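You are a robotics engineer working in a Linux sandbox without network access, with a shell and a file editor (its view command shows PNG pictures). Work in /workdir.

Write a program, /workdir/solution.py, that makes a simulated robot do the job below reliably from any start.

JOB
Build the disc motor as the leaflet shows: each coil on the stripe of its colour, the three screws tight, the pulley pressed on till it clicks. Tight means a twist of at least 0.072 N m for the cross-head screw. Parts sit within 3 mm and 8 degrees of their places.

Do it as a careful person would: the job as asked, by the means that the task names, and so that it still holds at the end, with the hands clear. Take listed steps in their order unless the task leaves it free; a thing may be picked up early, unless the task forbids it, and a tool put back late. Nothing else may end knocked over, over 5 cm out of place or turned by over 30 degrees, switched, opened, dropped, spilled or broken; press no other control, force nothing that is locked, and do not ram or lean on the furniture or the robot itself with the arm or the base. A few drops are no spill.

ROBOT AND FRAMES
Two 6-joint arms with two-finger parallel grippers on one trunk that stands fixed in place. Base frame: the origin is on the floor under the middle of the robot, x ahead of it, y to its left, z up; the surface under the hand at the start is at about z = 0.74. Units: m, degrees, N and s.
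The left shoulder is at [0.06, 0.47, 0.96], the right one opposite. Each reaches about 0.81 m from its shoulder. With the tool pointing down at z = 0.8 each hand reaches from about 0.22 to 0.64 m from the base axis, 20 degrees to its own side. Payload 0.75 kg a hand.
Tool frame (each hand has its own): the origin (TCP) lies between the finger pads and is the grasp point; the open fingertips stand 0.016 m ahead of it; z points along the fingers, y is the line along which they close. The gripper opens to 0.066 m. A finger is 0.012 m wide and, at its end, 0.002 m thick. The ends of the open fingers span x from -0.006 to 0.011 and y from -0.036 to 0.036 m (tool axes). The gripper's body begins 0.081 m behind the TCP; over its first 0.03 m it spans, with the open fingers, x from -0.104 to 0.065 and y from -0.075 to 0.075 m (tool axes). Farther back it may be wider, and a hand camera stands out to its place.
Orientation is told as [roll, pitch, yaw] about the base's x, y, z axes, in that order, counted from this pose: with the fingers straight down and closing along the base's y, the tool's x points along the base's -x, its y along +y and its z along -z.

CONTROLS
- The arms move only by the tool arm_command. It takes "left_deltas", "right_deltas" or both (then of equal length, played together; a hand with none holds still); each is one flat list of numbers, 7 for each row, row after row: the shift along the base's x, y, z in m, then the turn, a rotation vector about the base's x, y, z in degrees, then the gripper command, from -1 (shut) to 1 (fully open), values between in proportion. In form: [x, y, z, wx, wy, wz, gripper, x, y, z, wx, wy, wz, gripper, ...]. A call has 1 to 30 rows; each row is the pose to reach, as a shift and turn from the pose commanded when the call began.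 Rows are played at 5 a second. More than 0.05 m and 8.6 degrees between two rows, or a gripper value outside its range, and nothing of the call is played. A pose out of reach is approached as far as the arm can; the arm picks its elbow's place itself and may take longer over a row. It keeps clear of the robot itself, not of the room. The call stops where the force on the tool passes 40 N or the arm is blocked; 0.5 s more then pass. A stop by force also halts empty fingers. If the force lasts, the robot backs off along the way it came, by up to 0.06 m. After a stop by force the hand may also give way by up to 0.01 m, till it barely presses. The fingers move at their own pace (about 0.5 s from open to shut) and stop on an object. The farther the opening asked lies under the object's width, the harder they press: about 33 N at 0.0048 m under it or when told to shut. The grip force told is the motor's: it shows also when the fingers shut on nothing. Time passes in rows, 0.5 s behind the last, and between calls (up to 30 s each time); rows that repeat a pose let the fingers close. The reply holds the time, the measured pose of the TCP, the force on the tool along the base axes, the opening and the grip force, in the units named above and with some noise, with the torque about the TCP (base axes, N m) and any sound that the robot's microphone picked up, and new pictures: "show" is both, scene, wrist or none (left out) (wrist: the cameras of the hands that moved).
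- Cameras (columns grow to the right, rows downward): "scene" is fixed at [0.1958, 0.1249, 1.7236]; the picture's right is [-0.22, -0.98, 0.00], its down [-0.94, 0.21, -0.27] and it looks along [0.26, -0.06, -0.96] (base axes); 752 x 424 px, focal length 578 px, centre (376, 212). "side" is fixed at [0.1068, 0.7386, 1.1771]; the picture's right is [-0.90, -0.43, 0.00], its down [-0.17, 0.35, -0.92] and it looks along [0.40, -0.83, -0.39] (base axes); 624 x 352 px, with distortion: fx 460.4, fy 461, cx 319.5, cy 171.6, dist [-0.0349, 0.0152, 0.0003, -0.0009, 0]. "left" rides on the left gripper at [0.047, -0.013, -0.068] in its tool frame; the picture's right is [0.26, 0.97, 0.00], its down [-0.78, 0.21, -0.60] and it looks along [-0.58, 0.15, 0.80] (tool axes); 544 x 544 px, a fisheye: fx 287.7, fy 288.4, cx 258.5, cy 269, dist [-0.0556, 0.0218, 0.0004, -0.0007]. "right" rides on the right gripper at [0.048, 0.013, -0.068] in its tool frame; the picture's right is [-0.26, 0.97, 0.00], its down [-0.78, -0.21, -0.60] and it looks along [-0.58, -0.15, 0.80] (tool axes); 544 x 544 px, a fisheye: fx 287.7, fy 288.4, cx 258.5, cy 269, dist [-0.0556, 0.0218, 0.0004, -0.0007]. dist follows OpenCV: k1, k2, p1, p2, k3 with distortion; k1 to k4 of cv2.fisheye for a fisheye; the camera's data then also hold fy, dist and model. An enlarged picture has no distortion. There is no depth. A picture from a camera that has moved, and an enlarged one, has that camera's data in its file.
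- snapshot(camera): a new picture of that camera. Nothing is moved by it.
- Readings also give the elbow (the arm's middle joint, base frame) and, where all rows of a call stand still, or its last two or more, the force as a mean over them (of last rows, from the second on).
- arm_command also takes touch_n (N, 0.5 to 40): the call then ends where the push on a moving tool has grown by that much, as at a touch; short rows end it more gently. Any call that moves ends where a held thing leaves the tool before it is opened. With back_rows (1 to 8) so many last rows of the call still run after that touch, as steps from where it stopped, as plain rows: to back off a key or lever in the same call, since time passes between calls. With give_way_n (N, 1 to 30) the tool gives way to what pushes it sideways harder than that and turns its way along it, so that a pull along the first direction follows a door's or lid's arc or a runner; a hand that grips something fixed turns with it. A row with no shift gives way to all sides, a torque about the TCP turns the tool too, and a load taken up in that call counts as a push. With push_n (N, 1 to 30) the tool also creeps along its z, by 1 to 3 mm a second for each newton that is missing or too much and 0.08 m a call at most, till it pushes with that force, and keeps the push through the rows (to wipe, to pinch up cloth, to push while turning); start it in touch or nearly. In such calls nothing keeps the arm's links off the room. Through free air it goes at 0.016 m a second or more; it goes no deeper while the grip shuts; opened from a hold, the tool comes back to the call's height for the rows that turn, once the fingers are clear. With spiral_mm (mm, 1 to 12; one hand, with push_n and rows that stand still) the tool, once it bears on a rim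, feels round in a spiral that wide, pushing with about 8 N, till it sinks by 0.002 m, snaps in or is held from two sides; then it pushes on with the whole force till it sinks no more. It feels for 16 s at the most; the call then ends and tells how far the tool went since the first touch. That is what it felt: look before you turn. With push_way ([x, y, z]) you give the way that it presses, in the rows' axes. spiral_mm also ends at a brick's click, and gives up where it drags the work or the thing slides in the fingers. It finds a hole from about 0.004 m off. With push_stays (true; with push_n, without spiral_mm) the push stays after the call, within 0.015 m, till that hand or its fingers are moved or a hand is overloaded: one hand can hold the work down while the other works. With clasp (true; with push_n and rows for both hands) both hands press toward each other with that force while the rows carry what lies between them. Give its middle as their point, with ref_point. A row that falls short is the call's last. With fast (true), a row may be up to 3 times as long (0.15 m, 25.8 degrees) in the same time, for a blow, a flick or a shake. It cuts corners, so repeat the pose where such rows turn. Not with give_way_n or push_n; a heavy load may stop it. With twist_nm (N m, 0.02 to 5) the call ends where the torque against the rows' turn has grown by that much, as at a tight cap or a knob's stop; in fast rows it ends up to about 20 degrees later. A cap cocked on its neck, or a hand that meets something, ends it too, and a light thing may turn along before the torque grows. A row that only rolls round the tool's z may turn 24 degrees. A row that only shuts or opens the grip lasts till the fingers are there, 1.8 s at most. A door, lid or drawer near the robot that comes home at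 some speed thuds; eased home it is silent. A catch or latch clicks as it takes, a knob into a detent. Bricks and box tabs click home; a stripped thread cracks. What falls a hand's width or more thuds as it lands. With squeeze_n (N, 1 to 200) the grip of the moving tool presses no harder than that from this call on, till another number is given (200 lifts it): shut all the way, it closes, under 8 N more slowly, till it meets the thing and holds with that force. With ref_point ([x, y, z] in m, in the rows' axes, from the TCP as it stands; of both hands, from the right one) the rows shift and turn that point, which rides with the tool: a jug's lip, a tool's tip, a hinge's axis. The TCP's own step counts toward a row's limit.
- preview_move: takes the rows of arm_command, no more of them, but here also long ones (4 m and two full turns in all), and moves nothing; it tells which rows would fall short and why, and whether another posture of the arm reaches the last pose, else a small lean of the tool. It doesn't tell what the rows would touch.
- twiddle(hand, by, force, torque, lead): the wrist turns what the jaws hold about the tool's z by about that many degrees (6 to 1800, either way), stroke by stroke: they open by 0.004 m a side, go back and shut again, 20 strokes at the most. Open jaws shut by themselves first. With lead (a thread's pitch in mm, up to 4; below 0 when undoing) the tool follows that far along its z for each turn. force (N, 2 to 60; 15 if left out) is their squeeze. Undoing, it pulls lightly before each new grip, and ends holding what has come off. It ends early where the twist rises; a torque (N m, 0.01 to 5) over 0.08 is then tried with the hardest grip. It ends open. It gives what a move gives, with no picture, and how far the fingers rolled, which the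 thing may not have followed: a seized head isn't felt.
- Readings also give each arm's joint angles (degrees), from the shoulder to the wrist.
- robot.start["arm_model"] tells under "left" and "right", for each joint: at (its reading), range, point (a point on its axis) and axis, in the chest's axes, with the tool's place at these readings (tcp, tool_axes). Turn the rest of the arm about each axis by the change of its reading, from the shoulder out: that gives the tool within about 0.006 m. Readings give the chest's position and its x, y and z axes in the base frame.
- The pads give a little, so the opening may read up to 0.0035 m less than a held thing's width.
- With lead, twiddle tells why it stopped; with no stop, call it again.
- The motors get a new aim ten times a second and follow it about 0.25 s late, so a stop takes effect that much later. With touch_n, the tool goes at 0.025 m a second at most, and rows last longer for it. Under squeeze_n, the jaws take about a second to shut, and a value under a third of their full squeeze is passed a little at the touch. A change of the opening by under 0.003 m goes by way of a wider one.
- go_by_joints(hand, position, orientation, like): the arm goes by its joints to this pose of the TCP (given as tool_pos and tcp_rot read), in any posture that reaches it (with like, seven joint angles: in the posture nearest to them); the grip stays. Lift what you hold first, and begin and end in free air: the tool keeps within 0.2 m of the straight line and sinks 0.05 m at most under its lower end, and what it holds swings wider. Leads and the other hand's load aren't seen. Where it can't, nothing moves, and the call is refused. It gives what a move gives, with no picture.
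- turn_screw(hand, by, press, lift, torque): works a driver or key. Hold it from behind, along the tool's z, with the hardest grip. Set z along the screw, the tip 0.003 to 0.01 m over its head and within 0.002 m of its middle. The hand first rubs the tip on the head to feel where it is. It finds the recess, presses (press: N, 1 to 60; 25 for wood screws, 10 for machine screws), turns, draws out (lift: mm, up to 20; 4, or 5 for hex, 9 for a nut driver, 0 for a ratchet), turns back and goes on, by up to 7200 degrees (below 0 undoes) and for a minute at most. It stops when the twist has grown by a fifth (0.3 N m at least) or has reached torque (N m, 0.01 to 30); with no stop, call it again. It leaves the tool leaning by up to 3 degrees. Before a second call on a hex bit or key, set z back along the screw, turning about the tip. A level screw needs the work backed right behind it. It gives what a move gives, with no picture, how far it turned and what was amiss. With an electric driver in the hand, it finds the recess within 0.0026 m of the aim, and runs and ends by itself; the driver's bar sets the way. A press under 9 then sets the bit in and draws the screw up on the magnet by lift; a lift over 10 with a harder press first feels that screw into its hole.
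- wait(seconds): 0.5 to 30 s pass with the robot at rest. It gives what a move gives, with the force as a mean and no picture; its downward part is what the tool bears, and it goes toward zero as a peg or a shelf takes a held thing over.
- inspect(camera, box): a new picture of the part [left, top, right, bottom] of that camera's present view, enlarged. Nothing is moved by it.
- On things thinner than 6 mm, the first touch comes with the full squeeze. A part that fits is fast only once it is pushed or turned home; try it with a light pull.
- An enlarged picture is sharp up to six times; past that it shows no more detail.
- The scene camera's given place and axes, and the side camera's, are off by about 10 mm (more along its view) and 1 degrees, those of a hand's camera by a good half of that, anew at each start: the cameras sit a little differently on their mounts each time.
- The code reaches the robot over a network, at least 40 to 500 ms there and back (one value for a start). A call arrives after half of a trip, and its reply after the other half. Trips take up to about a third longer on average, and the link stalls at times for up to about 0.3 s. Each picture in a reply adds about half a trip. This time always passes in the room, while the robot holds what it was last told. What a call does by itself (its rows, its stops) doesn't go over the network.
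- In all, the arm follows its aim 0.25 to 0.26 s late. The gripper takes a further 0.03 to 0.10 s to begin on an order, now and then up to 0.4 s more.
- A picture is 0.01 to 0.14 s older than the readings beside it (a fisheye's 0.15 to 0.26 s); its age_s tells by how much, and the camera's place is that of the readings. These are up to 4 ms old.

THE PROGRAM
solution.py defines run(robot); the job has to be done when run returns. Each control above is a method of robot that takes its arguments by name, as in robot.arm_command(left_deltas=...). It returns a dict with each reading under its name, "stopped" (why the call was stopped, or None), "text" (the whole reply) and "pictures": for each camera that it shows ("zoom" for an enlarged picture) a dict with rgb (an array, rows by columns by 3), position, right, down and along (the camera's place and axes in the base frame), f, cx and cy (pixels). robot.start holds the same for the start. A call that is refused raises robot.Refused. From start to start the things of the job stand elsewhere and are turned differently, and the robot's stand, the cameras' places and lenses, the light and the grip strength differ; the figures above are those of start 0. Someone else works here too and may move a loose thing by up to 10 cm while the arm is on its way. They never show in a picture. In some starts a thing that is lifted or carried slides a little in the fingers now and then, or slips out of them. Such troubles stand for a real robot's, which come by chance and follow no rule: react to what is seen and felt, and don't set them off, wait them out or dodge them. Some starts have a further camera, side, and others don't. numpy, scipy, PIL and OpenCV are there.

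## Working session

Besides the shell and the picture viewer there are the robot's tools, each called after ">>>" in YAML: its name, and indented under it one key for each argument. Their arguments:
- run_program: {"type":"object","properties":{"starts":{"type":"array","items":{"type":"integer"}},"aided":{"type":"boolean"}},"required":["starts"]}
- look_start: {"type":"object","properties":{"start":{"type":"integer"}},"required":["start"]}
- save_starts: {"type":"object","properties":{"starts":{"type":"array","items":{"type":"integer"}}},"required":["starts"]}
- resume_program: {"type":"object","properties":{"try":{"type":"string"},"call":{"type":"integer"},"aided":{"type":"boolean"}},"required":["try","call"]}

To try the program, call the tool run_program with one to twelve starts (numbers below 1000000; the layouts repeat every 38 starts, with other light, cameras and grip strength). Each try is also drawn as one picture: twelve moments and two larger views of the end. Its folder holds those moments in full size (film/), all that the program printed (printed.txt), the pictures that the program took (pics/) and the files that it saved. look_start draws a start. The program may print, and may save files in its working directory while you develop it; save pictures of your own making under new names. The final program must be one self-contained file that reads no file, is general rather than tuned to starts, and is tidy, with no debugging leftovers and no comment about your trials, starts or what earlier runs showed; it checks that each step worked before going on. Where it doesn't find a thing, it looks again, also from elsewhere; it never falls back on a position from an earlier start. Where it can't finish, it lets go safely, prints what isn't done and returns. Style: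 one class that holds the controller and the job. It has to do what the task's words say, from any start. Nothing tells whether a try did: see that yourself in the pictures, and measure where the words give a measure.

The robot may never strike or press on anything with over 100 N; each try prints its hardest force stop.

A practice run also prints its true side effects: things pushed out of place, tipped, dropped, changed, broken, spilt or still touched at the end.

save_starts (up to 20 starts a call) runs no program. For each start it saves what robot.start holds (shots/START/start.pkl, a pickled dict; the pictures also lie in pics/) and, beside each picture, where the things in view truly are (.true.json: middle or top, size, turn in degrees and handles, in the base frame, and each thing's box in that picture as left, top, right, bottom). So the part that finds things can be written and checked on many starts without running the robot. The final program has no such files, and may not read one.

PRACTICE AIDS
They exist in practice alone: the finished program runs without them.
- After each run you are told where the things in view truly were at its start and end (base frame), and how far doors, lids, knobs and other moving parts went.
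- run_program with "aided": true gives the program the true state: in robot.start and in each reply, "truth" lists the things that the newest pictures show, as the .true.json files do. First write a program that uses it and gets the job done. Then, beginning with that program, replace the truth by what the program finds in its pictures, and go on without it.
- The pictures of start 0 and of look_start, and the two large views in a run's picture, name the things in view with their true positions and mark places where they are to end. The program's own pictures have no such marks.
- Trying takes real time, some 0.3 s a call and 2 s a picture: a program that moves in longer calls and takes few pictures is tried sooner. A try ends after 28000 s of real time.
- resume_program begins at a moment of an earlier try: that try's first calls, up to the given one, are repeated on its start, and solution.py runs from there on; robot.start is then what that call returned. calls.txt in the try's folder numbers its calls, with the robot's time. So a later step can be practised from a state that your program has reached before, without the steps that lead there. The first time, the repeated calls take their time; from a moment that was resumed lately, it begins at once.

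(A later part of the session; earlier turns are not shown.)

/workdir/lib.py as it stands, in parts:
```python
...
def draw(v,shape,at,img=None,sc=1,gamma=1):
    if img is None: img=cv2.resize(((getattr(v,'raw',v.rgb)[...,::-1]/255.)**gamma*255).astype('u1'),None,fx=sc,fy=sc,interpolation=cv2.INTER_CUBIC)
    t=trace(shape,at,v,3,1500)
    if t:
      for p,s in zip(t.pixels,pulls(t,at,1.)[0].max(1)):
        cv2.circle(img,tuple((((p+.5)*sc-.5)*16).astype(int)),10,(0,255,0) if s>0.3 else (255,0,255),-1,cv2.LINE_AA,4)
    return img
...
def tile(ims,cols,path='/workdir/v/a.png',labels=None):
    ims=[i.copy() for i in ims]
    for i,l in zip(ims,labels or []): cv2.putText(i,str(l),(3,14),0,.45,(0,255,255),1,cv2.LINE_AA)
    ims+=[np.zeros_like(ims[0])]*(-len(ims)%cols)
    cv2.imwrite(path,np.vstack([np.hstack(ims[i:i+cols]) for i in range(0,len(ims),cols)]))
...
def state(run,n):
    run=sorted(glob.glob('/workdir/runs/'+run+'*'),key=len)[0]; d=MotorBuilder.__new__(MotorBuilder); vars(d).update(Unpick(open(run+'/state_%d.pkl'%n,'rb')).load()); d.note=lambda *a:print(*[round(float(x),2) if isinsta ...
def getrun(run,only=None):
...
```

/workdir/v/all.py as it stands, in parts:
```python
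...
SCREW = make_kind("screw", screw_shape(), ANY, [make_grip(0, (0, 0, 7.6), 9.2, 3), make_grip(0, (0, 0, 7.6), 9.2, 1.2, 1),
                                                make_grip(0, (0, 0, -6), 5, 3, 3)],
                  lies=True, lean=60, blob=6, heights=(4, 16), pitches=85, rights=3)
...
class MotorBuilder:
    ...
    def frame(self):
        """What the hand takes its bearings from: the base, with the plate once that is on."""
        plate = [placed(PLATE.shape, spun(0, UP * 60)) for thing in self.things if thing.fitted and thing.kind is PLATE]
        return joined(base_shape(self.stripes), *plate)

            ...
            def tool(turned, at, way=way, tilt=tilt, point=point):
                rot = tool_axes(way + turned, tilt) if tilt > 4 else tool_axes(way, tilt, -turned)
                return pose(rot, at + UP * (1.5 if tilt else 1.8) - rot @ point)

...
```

```bash
cd /workdir; cat runs/029_start9/notes.txt | cut -c1-220 | sed -n '28,400p' | grep -v "settle" | head -230
```

```text
36 t82 base right 0.78 348 [-0.03  0.08 -0.07  0.12  0.22  0.01]
36 t82 base right 0.8 423 [ 0.22  0.23  0.21  0.08 -0.11  0.04]
36 t82 base right 0.77 426 [ 0.05 -0.36  0.25  0.16  0.23  0.08]
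36 t82 base right 0.77 279 [-0.48 -0.35 -0.13 -0.12  0.1   0.06]
36 t82 base right 0.82 12 [-0.78 -2.16  0.11  3.54  1.17 -3.1 ]
36 t82 base right 0.0 0 [0. 0. 0. 0. 0. 0.]
36 t82 found rotor [-103.  237.   31.] [0. 0. 1.]
36 t82 found plate [  25. -190.   14.] [0.01 0.01 1.  ]
36 t82 found bearing [-125.  115.   13.] [0.01 0.02 1.  ]
36 t82 found bearing [-65. 115.  13.] [-0.   -0.01  1.  ]
36 t82 found pulley [ -55. -130.    8.] [ 0.   -0.01  1.  ]
36 t82 found red coil [ 52. 174.  10.] [-0. -0.  1.]
36 t82 found red coil [-181.  116.    6.] [-0.44  0.04  0.9 ]
36 t82 found yellow coil [ 79. 121.  10.] [-0. -0.  1.]
36 t82 found yellow coil [ 83. 265.  10.] [ 0.   -0.01  1.  ]
36 t82 found blue coil [-180.   18.    6.] [-0.47  0.06  0.88]
36 t82 found blue coil [173. 264.  -0.] [ 0.   -0.01  1.  ]
36 t82 found sleeve [-155. -185.    7.] [-0.05  0.01  1.  ]
36 t82 found screw [ -42. -242.    9.] [-0.07  0.02  1.  ]
36 t82 found screw [ -34. -281.    9.] [-0.03  0.11  0.99]
36 t82 found screw [-169.  -29.    8.] [ 0.05 -0.02  1.  ]
36 t82 CHECKPOINT 
36 t82 PLAN bearing left 2.99 [-65. 115.  13.] tilt 0 w 30 [-41. -46.  89.  -7.  33.  29.] [-47. -24.  46.   1.  53.   5.] the lower bearing
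39 t114 examine bearing left 0.83 241 [ 0.39 -0.31  0.12] [ 0. -0.  1.]
40 t117  at grip [ 0.85 -0.47  0.82] [-0.06 -0.09  0.03]
42 t121  gap 28.7 30
43 t121  hold 0.8 578 [ 0.37 -0.26 -0.48  0.99  0.02 -0.31]
45 t126  hold 0.77 588 [-0.21  0.27 -0.16 -0.27 -0.05  0.04]
46 t126  work 0.75 0.63 936 [ 0.97  0.28  0.74 -0.25 -0.08  0.2 ] [0.54 0.03 0.17]
48 t130  over True [-0.01 -0.91  1.69] [-0.19 -0.05 -0.06]
49 t132    dip [-0.29  0.75 -0.91] [ 0.7 -0.3 -0.9]
50 t133    dip [-0.62  1.03 -1.01] [ 3.8 -3.4  0. ]
52 t135  hold 0.77 574 [ 0.44 -0.41  0.18  0.1   2.34  0.21]
53 t135  work 0.74 0.77 876 [ 0.4   0.14  0.48 -0.05  0.05  0.08] [-0.05  0.02  0.07]
56 t140  over True [ 1.08 -0.94  4.08] [-0.25  0.01  0.3 ]
57 t142    dip [-0.37  0.52 -1.83] [-8.2  9.1 -1.2]
58 t143    dip [-0.55  0.78 -4.14] [-7.6  7.8 -1.5]
63 t150  slot 0.78 426 [0.25 0.34 0.16] [0.26 0.15 0.45]
63 t150 CHECKPOINT 
63 t150 PLAN rotor left 1.37 [-103.  237.   31.] tilt 0 w 7.6 [-41. -66. 112.  29.  35. -70.] [-47. -33.  52.   1.  52.   5.] the rotor
65 t154 examine rotor left 0.81 213 [1.28 0.56 0.17] [-0.01  0.    1.  ]
66 t158  at grip [-0.48  0.09 -0.48] [0.11 0.09 0.14]
68 t161  gap 7.0 7.6
69 t161  hold 0.47 436 [-0.13  0.24  0.59 -1.21 -0.42 -2.4 ]
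69 t161  hold 0.47 437 [-0.14  0.24  0.55 -1.26 -0.49 -2.48]
71 t169  hold 0.45 435 [-0.89 -0.24  0.04 -0.01 -0.87 -0.67]
71 t169  hold 0.45 435 [-0.9  -0.25  0.   -0.28 -0.6  -1.45]
72 t169  work 0.78 0.79 596 [ 0.13  0.35  0.32 -0.13 -0.01  0.04] [0.02 0.01 0.19]
78 t179  over False [-0.29  0.67  2.84] [ 0.65  0.44 -0.54]
79 t180    dip [-1.54  1.65 -0.37] [-0.5  0.9  0.2]
80 t182    dip [-1.99  2.79 -0.26] [-8.2  9.5 -0.2]
82 t184  hold 0.45 430 [ 0.08  0.15  0.04  0.03  0.13 -0.02]
82 t184  hold 0.45 431 [0.08 0.15 0.05 0.04 0.07 0.02]
83 t184  work 0.77 0.7 578 [ 0.49  0.31  0.23 -0.02 -0.01  0.01] [0.28 0.24 0.24]
90 t196  over False [-0.21  0.03  3.37] [ 0.46  0.52 -0.4 ]
91 t197    dip [-1.76  2.13 -3.04] [-3.1  4.  -2.3]
92 t199    low [-0.15  0.7   0.55] [ 7.  -6.7 -0.4]
93 t199  hold 0.44 427 [-0.86 -0.28  0.27  0.27 -1.4   0.58]
93 t199  hold 0.44 427 [-0.87 -0.31  0.25  0.21 -1.32  0.82]
93 t199  in 0.56 1.1 0.25
98 t207  slot 0.72 407 [-0.23  1.07  0.23] [-0.04  0.2   0.12]
98 t207 CHECKPOINT 
98 t207 PLAN sleeve right 2.93 [-155. -185.    7.] tilt 2 w 18 [ 61. -37.  78. -20.  69. 146.] [ 50. -30.  51.  -1.  37.   6.] the sleeve
101 t218 examine sleeve right 0.82 212 [-0.97 -0.29 -0.2 ] [-0. -0.  1.]
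102 t221  at grip [0.21 1.16 0.06] [ 0.16  0.11 -0.04]
104 t225  gap 16.9 18
105 t225  hold 0.75 258 [-0.41 -0.13  0.13  0.05 -0.44 -0.32]
107 t235  hold 0.81 255 [ 0.1   0.   -0.15  0.12 -0.02 -0.05]
108 t235  work 0.75 0.74 385 [ 0.24 -0.23 -0.2   0.09  0.07  0.03] [ 0.05  0.04 -0.02]
112 t242  over True [0.2  0.94 4.9 ] [ 0.4  -0.21  0.01]
113 t243    dip [-0.93 -0.35  0.62] [ 2.7  4.3 -0.9]
114 t244    dip [-1.71 -1.39 -3.34] [ 5.3  7.  -0.7]
115 t246    low [-0.16  0.09 33.35] [ 7.3  9.9 -0.7]
116 t247    low [-0.39  0.28 30.21] [-5.6 -6.3 -2.2]
117 t248    low [-0.62  0.34 27.22] [-5.8 -7.6 -1.7]
118 t250    low [-0.52  0.53 23.89] [-7.5 -9.1 -2.2]
119 t251    low [ 0.44  0.84 20.08] [ 2.   3.  -0.7]
120 t253    low [-0.03 -0.27 15.89] [ 0.7  2.5 -2.3]
121 t254    low [ 0.22  0.12 10.98] [ 0.5 -0.6 -3.6]
122 t254  hold 0.72 208 [ 0.17 -0.09 -0.03 -0.21  0.04 -0.24]
122 t254  in 10.92 0.47 3.0
127 t261  slot 0.55 289 [-0.71  0.75  0.35] [-0.12 -0.08  1.49]
127 t261 CHECKPOINT 
127 t261 PLAN plate right 1.79 [  25. -190.   14.] tilt 0 w 15.8 [ 45. -23.  45. -17.  73. 110.] [ 48. -32.  52.   9.  48. -18.] the plate
129 t269 examine plate right 0.7 185 [-0.62 -1.1   0.05] [-0.    0.01  1.  ]
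130 t272  at grip [0.26 0.05 0.99] [-0.03  0.01 -0.18]
132 t276  gap 15.3 15.8
133 t276  hold 0.5 198 [-0.33  0.28 -0.44 -0.6  -0.96 -0.28]
135 t287  hold 0.62 191 [ 0.27 -0.32 -0.02  0.13  0.32  0.22]
136 t287  work 0.74 0.81 491 [0.12 0.49 0.32 0.1  0.15 0.05] [-0.04  0.1   0.27]
138 t292  over True [1.15 0.69 5.57] [-0.04 -0.14  0.1 ]
139 t293    dip [ 0.3  -0.06 -2.17] [ 7.8  9.6 -0.1]
144 t299  slot 0.68 344 [-0.28  0.77  0.2 ] [-0.22  0.19  0.49]
144 t299 CHECKPOINT 
144 t299 PLAN screw left 0.13 [-169.  -29.    8.] tilt 2 w 9.2 [-62. -31.  60.  -1.  59. -11.] [-45. -36.  55.   0.  66.   7.] the screw at 120 degrees
147 t312 examine screw left 0.87 164 [ 1.83 -1.33 -1.75] [ 0.01 -0.    1.  ]
148 t315  at grip [ 0.88  0.03 -0.04] [-0.09  0.11  0.09]
150 t319  gap 7.9 9.2
151 t319  hold 0.79 148 [-0.18  0.03 -1.43  2.08  0.44 -0.18]
153 t323  hold 0.79 149 [-0.37  0.08 -0.08 -0.06 -0.17 -0.09]
154 t323  work 0.67 0.71 351 [ 0.1   0.06  0.37 -0.03  0.3   0.06] [ 0.08 -0.35  0.07]
158 t330  over True [ 0.57 -1.13  5.22] [ 0.14  0.07 -0.23]
159 t332    dip [-0.71  0.39 -1.85] [-8.   8.6 -1.9]
160 t333    dip [-1.03  0.73 -2.64] [-9.1  9.9 -1.4]
161 t334    low [ 0.27 -0.7   9.36] [-1.   1.7  0. ]
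162 t336    low [ 0.07 -0.14  7.57] [ 1.1  0.5 -1.6]
163 t336  hold 0.66 124 [ 0.33  0.02 -0.39 -0.48  0.65  0.22]
163 t336  in 7.93 0.16 2.38
168 t343  slot 0.68 142 [0.59 1.56 1.68] [-0.17  0.89  1.11]
168 t343 CHECKPOINT 
168 t343 PLAN screw right 0.63 [ -34. -281.    9.] tilt 6 w 9.2 [ 26. -48.  93.  15.  38. -77.] [ 49. -35.  55.   2.  53.   2.] the screw at 240 degrees
171 t354 examine screw right 0.78 164 [-0.31  1.43 -0.66] [0.09 0.2  0.97]
171 t354 CHECKPOINT 
171 t354 PLAN screw right 0.51 [ -34. -280.   10.] tilt 12 w 9.2 [ 29. -46.  87.   6.  45. -51.] [ 49. -35.  55.   2.  53.   2.] the screw at 240 degrees
173 t358 examine screw right 0.84 165 [ 0.95  0.85 -3.92] [0.02 0.02 1.  ]
173 t358 CHECKPOINT 
173 t358 PLAN screw right 0.77 [ -33. -279.   10.] tilt 0 w 9.2 [ 24. -49.  96.  24.  34. -70.] [ 49. -35.  55.   2.  53.   2.] the screw at 240 degrees
175 t364 examine screw right 0.88 172 [ 0.26  1.01 -2.93] [0.01 0.02 1.  ]
176 t368  at grip [ 0.65 -0.12  1.08] [ 0.24 -0.17 -0.31]
178 t371  gap 7.8 9.2
179 t371  hold 0.87 120 [ 0.49 -0.15 -1.16 -3.46  0.45  0.35]
181 t378  hold 0.78 123 [ 0.06 -0.11  0.05  0.18  0.18  0.32]
182 t378  work 0.75 0.71 371 [-0.09 -0.06 -0.19 -0.25  0.34  0.09] [ 0.12  0.31 -0.46]
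183 t380  over True [0.57 1.09 5.44] [ 0.17 -0.02 -0.  ]
184 t382    dip [-0.8  -0.53 -2.14] [-6.3 -8.2 -3.6]
185 t383    dip [-0.77 -0.57 -2.25] [ 2.1  2.5 -0.5]
187 t385  hold 0.8 124 [ 0.07  0.15 -0.11  0.19  0.02  0.47]
188 t385  work 0.76 0.72 361 [ 0.04  0.27 -0.35 -0.21  0.32  0.15] [ 0.02  0.32 -0.5 ]
189 t387  over True [0.67 1.25 5.48] [-0.46  0.79  0.13]
190 t388    dip [-0.06  0.11 -0.51] [3.4 4.5 0.2]
191 t390    dip [-0.62 -0.1  -2.1 ] [-5.2 -5.8 -1.8]
193 t392  hold 0.8 123 [-0.15 -0.13  0.03  0.12 -0.04 -0.04]
194 t392  work 0.77 0.72 348 [-0.04  0.24 -0.07 -0.2   0.29  0.16] [ 0.19  0.38 -0.36]
196 t395  over True [0.82 1.14 4.49] [-0.94  0.98  0.2 ]
197 t397    dip [-1.03 -0.79 -2.18] [-5.6 -5.5 -2. ]
198 t398    dip [-1.25 -0.83 -2.27] [2.3 1.3 0.7]
200 t400  hold 0.81 123 [ 0.46 -0.02  0.14  0.17  0.44 -0.01]
201 t400  work 0.77 0.66 358 [-0.7   0.03 -0.41  0.03  0.37  0.3 ] [-0.29  0.1  -0.34]
202 t403  over True [0.53 0.49 4.84] [-2.24  1.77  0.2 ]
203 t404    dip [-1.28 -1.15 -2.32] [ 5.7  6.8 -1.2]
204 t405    dip [-2.21 -1.79 -2.38] [-7.6 -7.9 -1.4]
206 t407  hold 0.79 125 [-0.41  0.12 -0.27  0.02 -0.29  0.13]
207 t407  work 0.75 0.68 359 [-0.13 -0.19 -0.41 -0.14  0.33  0.02] [ 0.01  0.17 -0.74]
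209 t412  over True [0.93 1.37 6.24] [ 0.3  -0.26  0.1 ]
210 t413    dip [-0.37  0.1  -1.45] [8.4 9.2 0.3]
211 t415    dip [-1.62 -1.09 -1.9 ] [-1.2 -1.9  0.5]
213 t416  hold 0.8 124 [-0.02 -0.1   0.04  0.24  0.03  0.33]
214 t416  work 0.76 0.72 352 [-0.15  0.35 -0.38 -0.2   0.3   0.09] [ 0.15  0.23 -0.38]
218 t423  over True [0.75 0.69 5.81] [-0.2   0.07  0.1 ]
219 t424    dip [-0.96 -0.12 -2.2 ] [0.9 1.  1.5]
220 t426    dip [-1.14  0.12 -2.36] [-3.8 -5.6  0. ]
222 t428  hold 0.82 120 [ 0.21 -0.05 -0.07  0.35  1.73  0.1 ]
223 t428  work 0.75 0.73 355 [ 0.04  0.25 -0.13 -0.24  0.32  0.12] [ 0.06  0.28 -0.16]
229 t437  over False [2.17 1.55 5.22] [-3.02  1.59 -0.05]
230 t438    dip [ 0.42  0.05 -4.23] [6.2 6.9 0. ]
231 t440    low [ 0.12 -0.23 10.64] [ -8.4 -10.   -1.4]
232 t441    low [0.8  0.48 9.76] [-1.3 -1.6 -1.8]
233 t442    low [0.64 0.17 8.8 ] [-5.6 -5.5 -1.7]
234 t442  hold 0.72 98 [ 0.35  0.13 -0.55  0.02  0.77  0.17]
234 t442  in 9.22 0.97 5.85
239 t450  slot 0.72 140 [2.01 1.3  1.4 ] [ 0.16  0.22 -0.18]
239 t450 CHECKPOINT 
239 t450 PLAN screw right 4.94 [ -42. -242.    9.] tilt 4 w 9.2 [  23.  -30.   64.   27.   77. -145.] [ 46. -23.  38.   3.  38.  -1.] the screw at 0 degrees
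241 t456 examine screw right 0.91 163 [-3.44  3.5  -1.06] [-0.01  0.01  1.  ]
244 t462  at grip [ 0.54 -0.43 -0.85] [-0.34 -0.03  0.28]
246 t466  gap 8.3 9.2
247 t466  hold 0.89 140 [ 0.3  -0.13 -1.75 -1.21 -0.66  1.4 ]
249 t476  hold 0.91 140 [ 0.04 -0.19 -0.34 -0.04  0.   -0.34]
250 t476  work 0.69 0.67 551 [ 0.52  0.03  0.11 -0.23 -0.08 -0.04] [ 0.11  0.09 -0.07]
254 t483  over True [ 0.04 -0.02  1.7 ] [-0.16  0.39  0.31]
255 t485    dip [-1.16 -1.27 -1.01] [-7.3 -7.8 -0.5]
256 t486    dip [-0.64 -0.94 -1.14] [-1.1 -1.  -0.9]
258 t488  hold 0.91 139 [ 0.05 -0.07  0.06  0.06  0.04 -0.19]
259 t488  work 0.7 0.68 569 [ 0.45  0.13 -0.01 -0.33 -0.03 -0.09] [ 0.21  0.07 -0.24]
262 t493  over True [0.7  0.15 3.46] [-0.01  0.07  0.07]
263 t495    dip [ 0.01 -0.79  1.39] [ 0.  -0.3  1.2]
264 t496    dip [ 0.12 -0.21 -1.22] [-9.2 -9.8  0. ]
266 t498  hold 0.9 138 [-0.06  0.04 -0.1  -0.03  0.71 -0.19]
267 t498  work 0.7 0.67 555 [ 0.46  0.07  0.06 -0.35 -0.1  -0.09] [ 0.2   0.02 -0.22]
269 t502  over True [-0.03  0.25  3.19] [-1.58  1.55 -0.05]
270 t504    dip [-0.71 -0.92  0.15] [-3.9 -4.3 -1.3]
271 t505    dip [-1.04 -0.73 -1.15] [-3.6 -3.2 -1.2]
273 t507  hold 0.91 138 [ 0.15  0.04  0.11 -0.09  0.11 -0.33]
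274 t507  work 0.69 0.66 553 [ 0.61  0.17  0.08 -0.34 -0.08 -0.13] [ 0.28  0.08 -0.32]
277 t512  over True [0.75 0.66 3.28] [-2.49  2.21 -0.07]
278 t513    dip [ 0.17 -0.91 -4.43] [-9.  -9.5 -3.3]
279 t514    low [2.23 0.96 7.29] [16.5 16.9  1.3]
280 t514  hold 0.88 101 [-0.1  -0.01 -0.48  0.42 -0.49  0.49]
280 t514  in 7.73 2.91 3.59
285 t522  slot 0.71 117 [3.69 0.85 1.49] [ 0.99  0.42 -0.51]
285 t522 CHECKPOINT 
285 t522 fan left 38 40 90 10.64
288 t533  work 0.61 0.6 474 [ 0.52  0.61  0.78 -0.35  0.34  0.22] [-0.05 -0.04  0.01]
289 t533  slot 0.76 111 [3.96 1.11 1.68] [ 1.62  0.02 -0.27]
289 t533 screw 0 3.96 17.93 False []
291 t538  at head [0.49 0.1  0.68]
292 t543  stroke 90 8.0 14.0 [-0.01  0.05  0.04] -0.06 [-2.58 -2.07  0.56]
294 t548  slot 0.82 105 [3.94 0.91 1.19] [1.55 0.31 0.  ]
294 t548 screw 1 3.94 25.25 False []
297 t552  at head [ 0.04 -0.52 -0.65]
298 t557  stroke 90 8.1 14.4 [ 0.12  0.18 -0.16] 0.01 [-2.59 -1.77 -0.52]
300 t562  slot 0.82 106 [3.76 0.89 1.27] [ 1.84  0.18 -0.08]
300 t562 screw 2 3.76 28.79 False []
302 t565  at head [-0.32  0.31 -0.84]
303 t570  stroke 90 8.1 14.6 [-0.21 -0.19  0.23] -0.06 [-3.02 -2.03 -0.51]
305 t574  slot 0.79 105 [3.56 1.2  1.82] [ 1.65  0.1  -0.37]
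305 t574 screw 3 3.56 29.0 False []
308 t579  at head [ 0.01 -0.97  1.14]
309 t584  stroke 90 8.2 15.5 [ 0.06  0.22 -0.14] -0.03 [-2.47 -1.67  1.64]
311 t588  slot 0.8 105 [3.36 1.17 1.83] [ 1.36  0.03 -0.4 ]
311 t588 screw 4 3.36 29.37 False []
311 t588  at head [0.62 0.12 0.75]
312 t594  stroke 90 8.0 14.3 [-0.15 -0.07  0.05] 0.01 [-2.32 -2.68  0.79]
314 t598  slot 0.8 105 [3.2  1.22 1.95] [ 1.81  0.15 -0.43]
314 t598 screw 5 3.2 28.05 False []
314 t598  at head [-0.16 -0.39 -0.28]
315 t604  stroke 90 8.3 14.7 [-0.22 -0.2   0.19] -0.02 [-2.88 -2.6   0.73]
317 t608  slot 0.8 105 [2.89 1.22 1.74] [ 1.57  0.43 -0.16]
317 t608 screw 6 2.89 29.85 False []
320 t613  at head [ 0.19 -0.64  2.24]
321 t618  stroke 90 8.4 15.2 [ 0.04  0.33 -0.18] -0.06 [-2.37 -3.22  2.7 ]
323 t623  slot 0.79 106 [2.69 1.22 1.96] [ 1.88  0.07 -0.33]
323 t623 screw 7 2.69 29.17 False []
324 t625  at head [-0.38  0.08  0.67]
325 t630  stroke 90 8.2 14.5 [ 0.16  0.18 -0.18] 0.02 [-2.73 -1.87  0.89]
327 t634  slot 0.79 105 [2.58 1.18 2.04] [ 1.89  0.16 -0.4 ]
327 t634 screw 8 2.58 30.64 False []
327 t634  at head [ 0.17 -0.43 -0.19]
328 t639  stroke 90 8.1 15.7 [-0.22 -0.17  0.21] -0.05 [-2.84 -2.43 -0.09]
330 t644  slot 0.79 105 [2.34 1.24 1.97] [ 1.66  0.19 -0.26]
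```

```bash
cd /workdir; cat > v/s1.py <<'E'
exec(open('/workdir/lib.py').read())
L=getrun('029_start9',{153,154,163,168,181,182,187,188,193,194,222,223,234,239,249,250,258,259,280,285,289,294})
ims=[];lab=[]
d=state('029_start9',171)
for v in L.views:
    if v.fisheye: continue
    img=draw(v,d.frame(),L.base,gamma=.7,sc=1)
    if v.held: img=draw(v,SCREW.shape,v.tool@v.hold,img)
    ims.append(cv2.resize(img,(400,400),interpolation=cv2.INTER_AREA)); lab.append('%d %s'%(v.n,v.why))
tile(ims,4,labels=lab)
E
python3 v/s1.py
```

```text
(no output)
```

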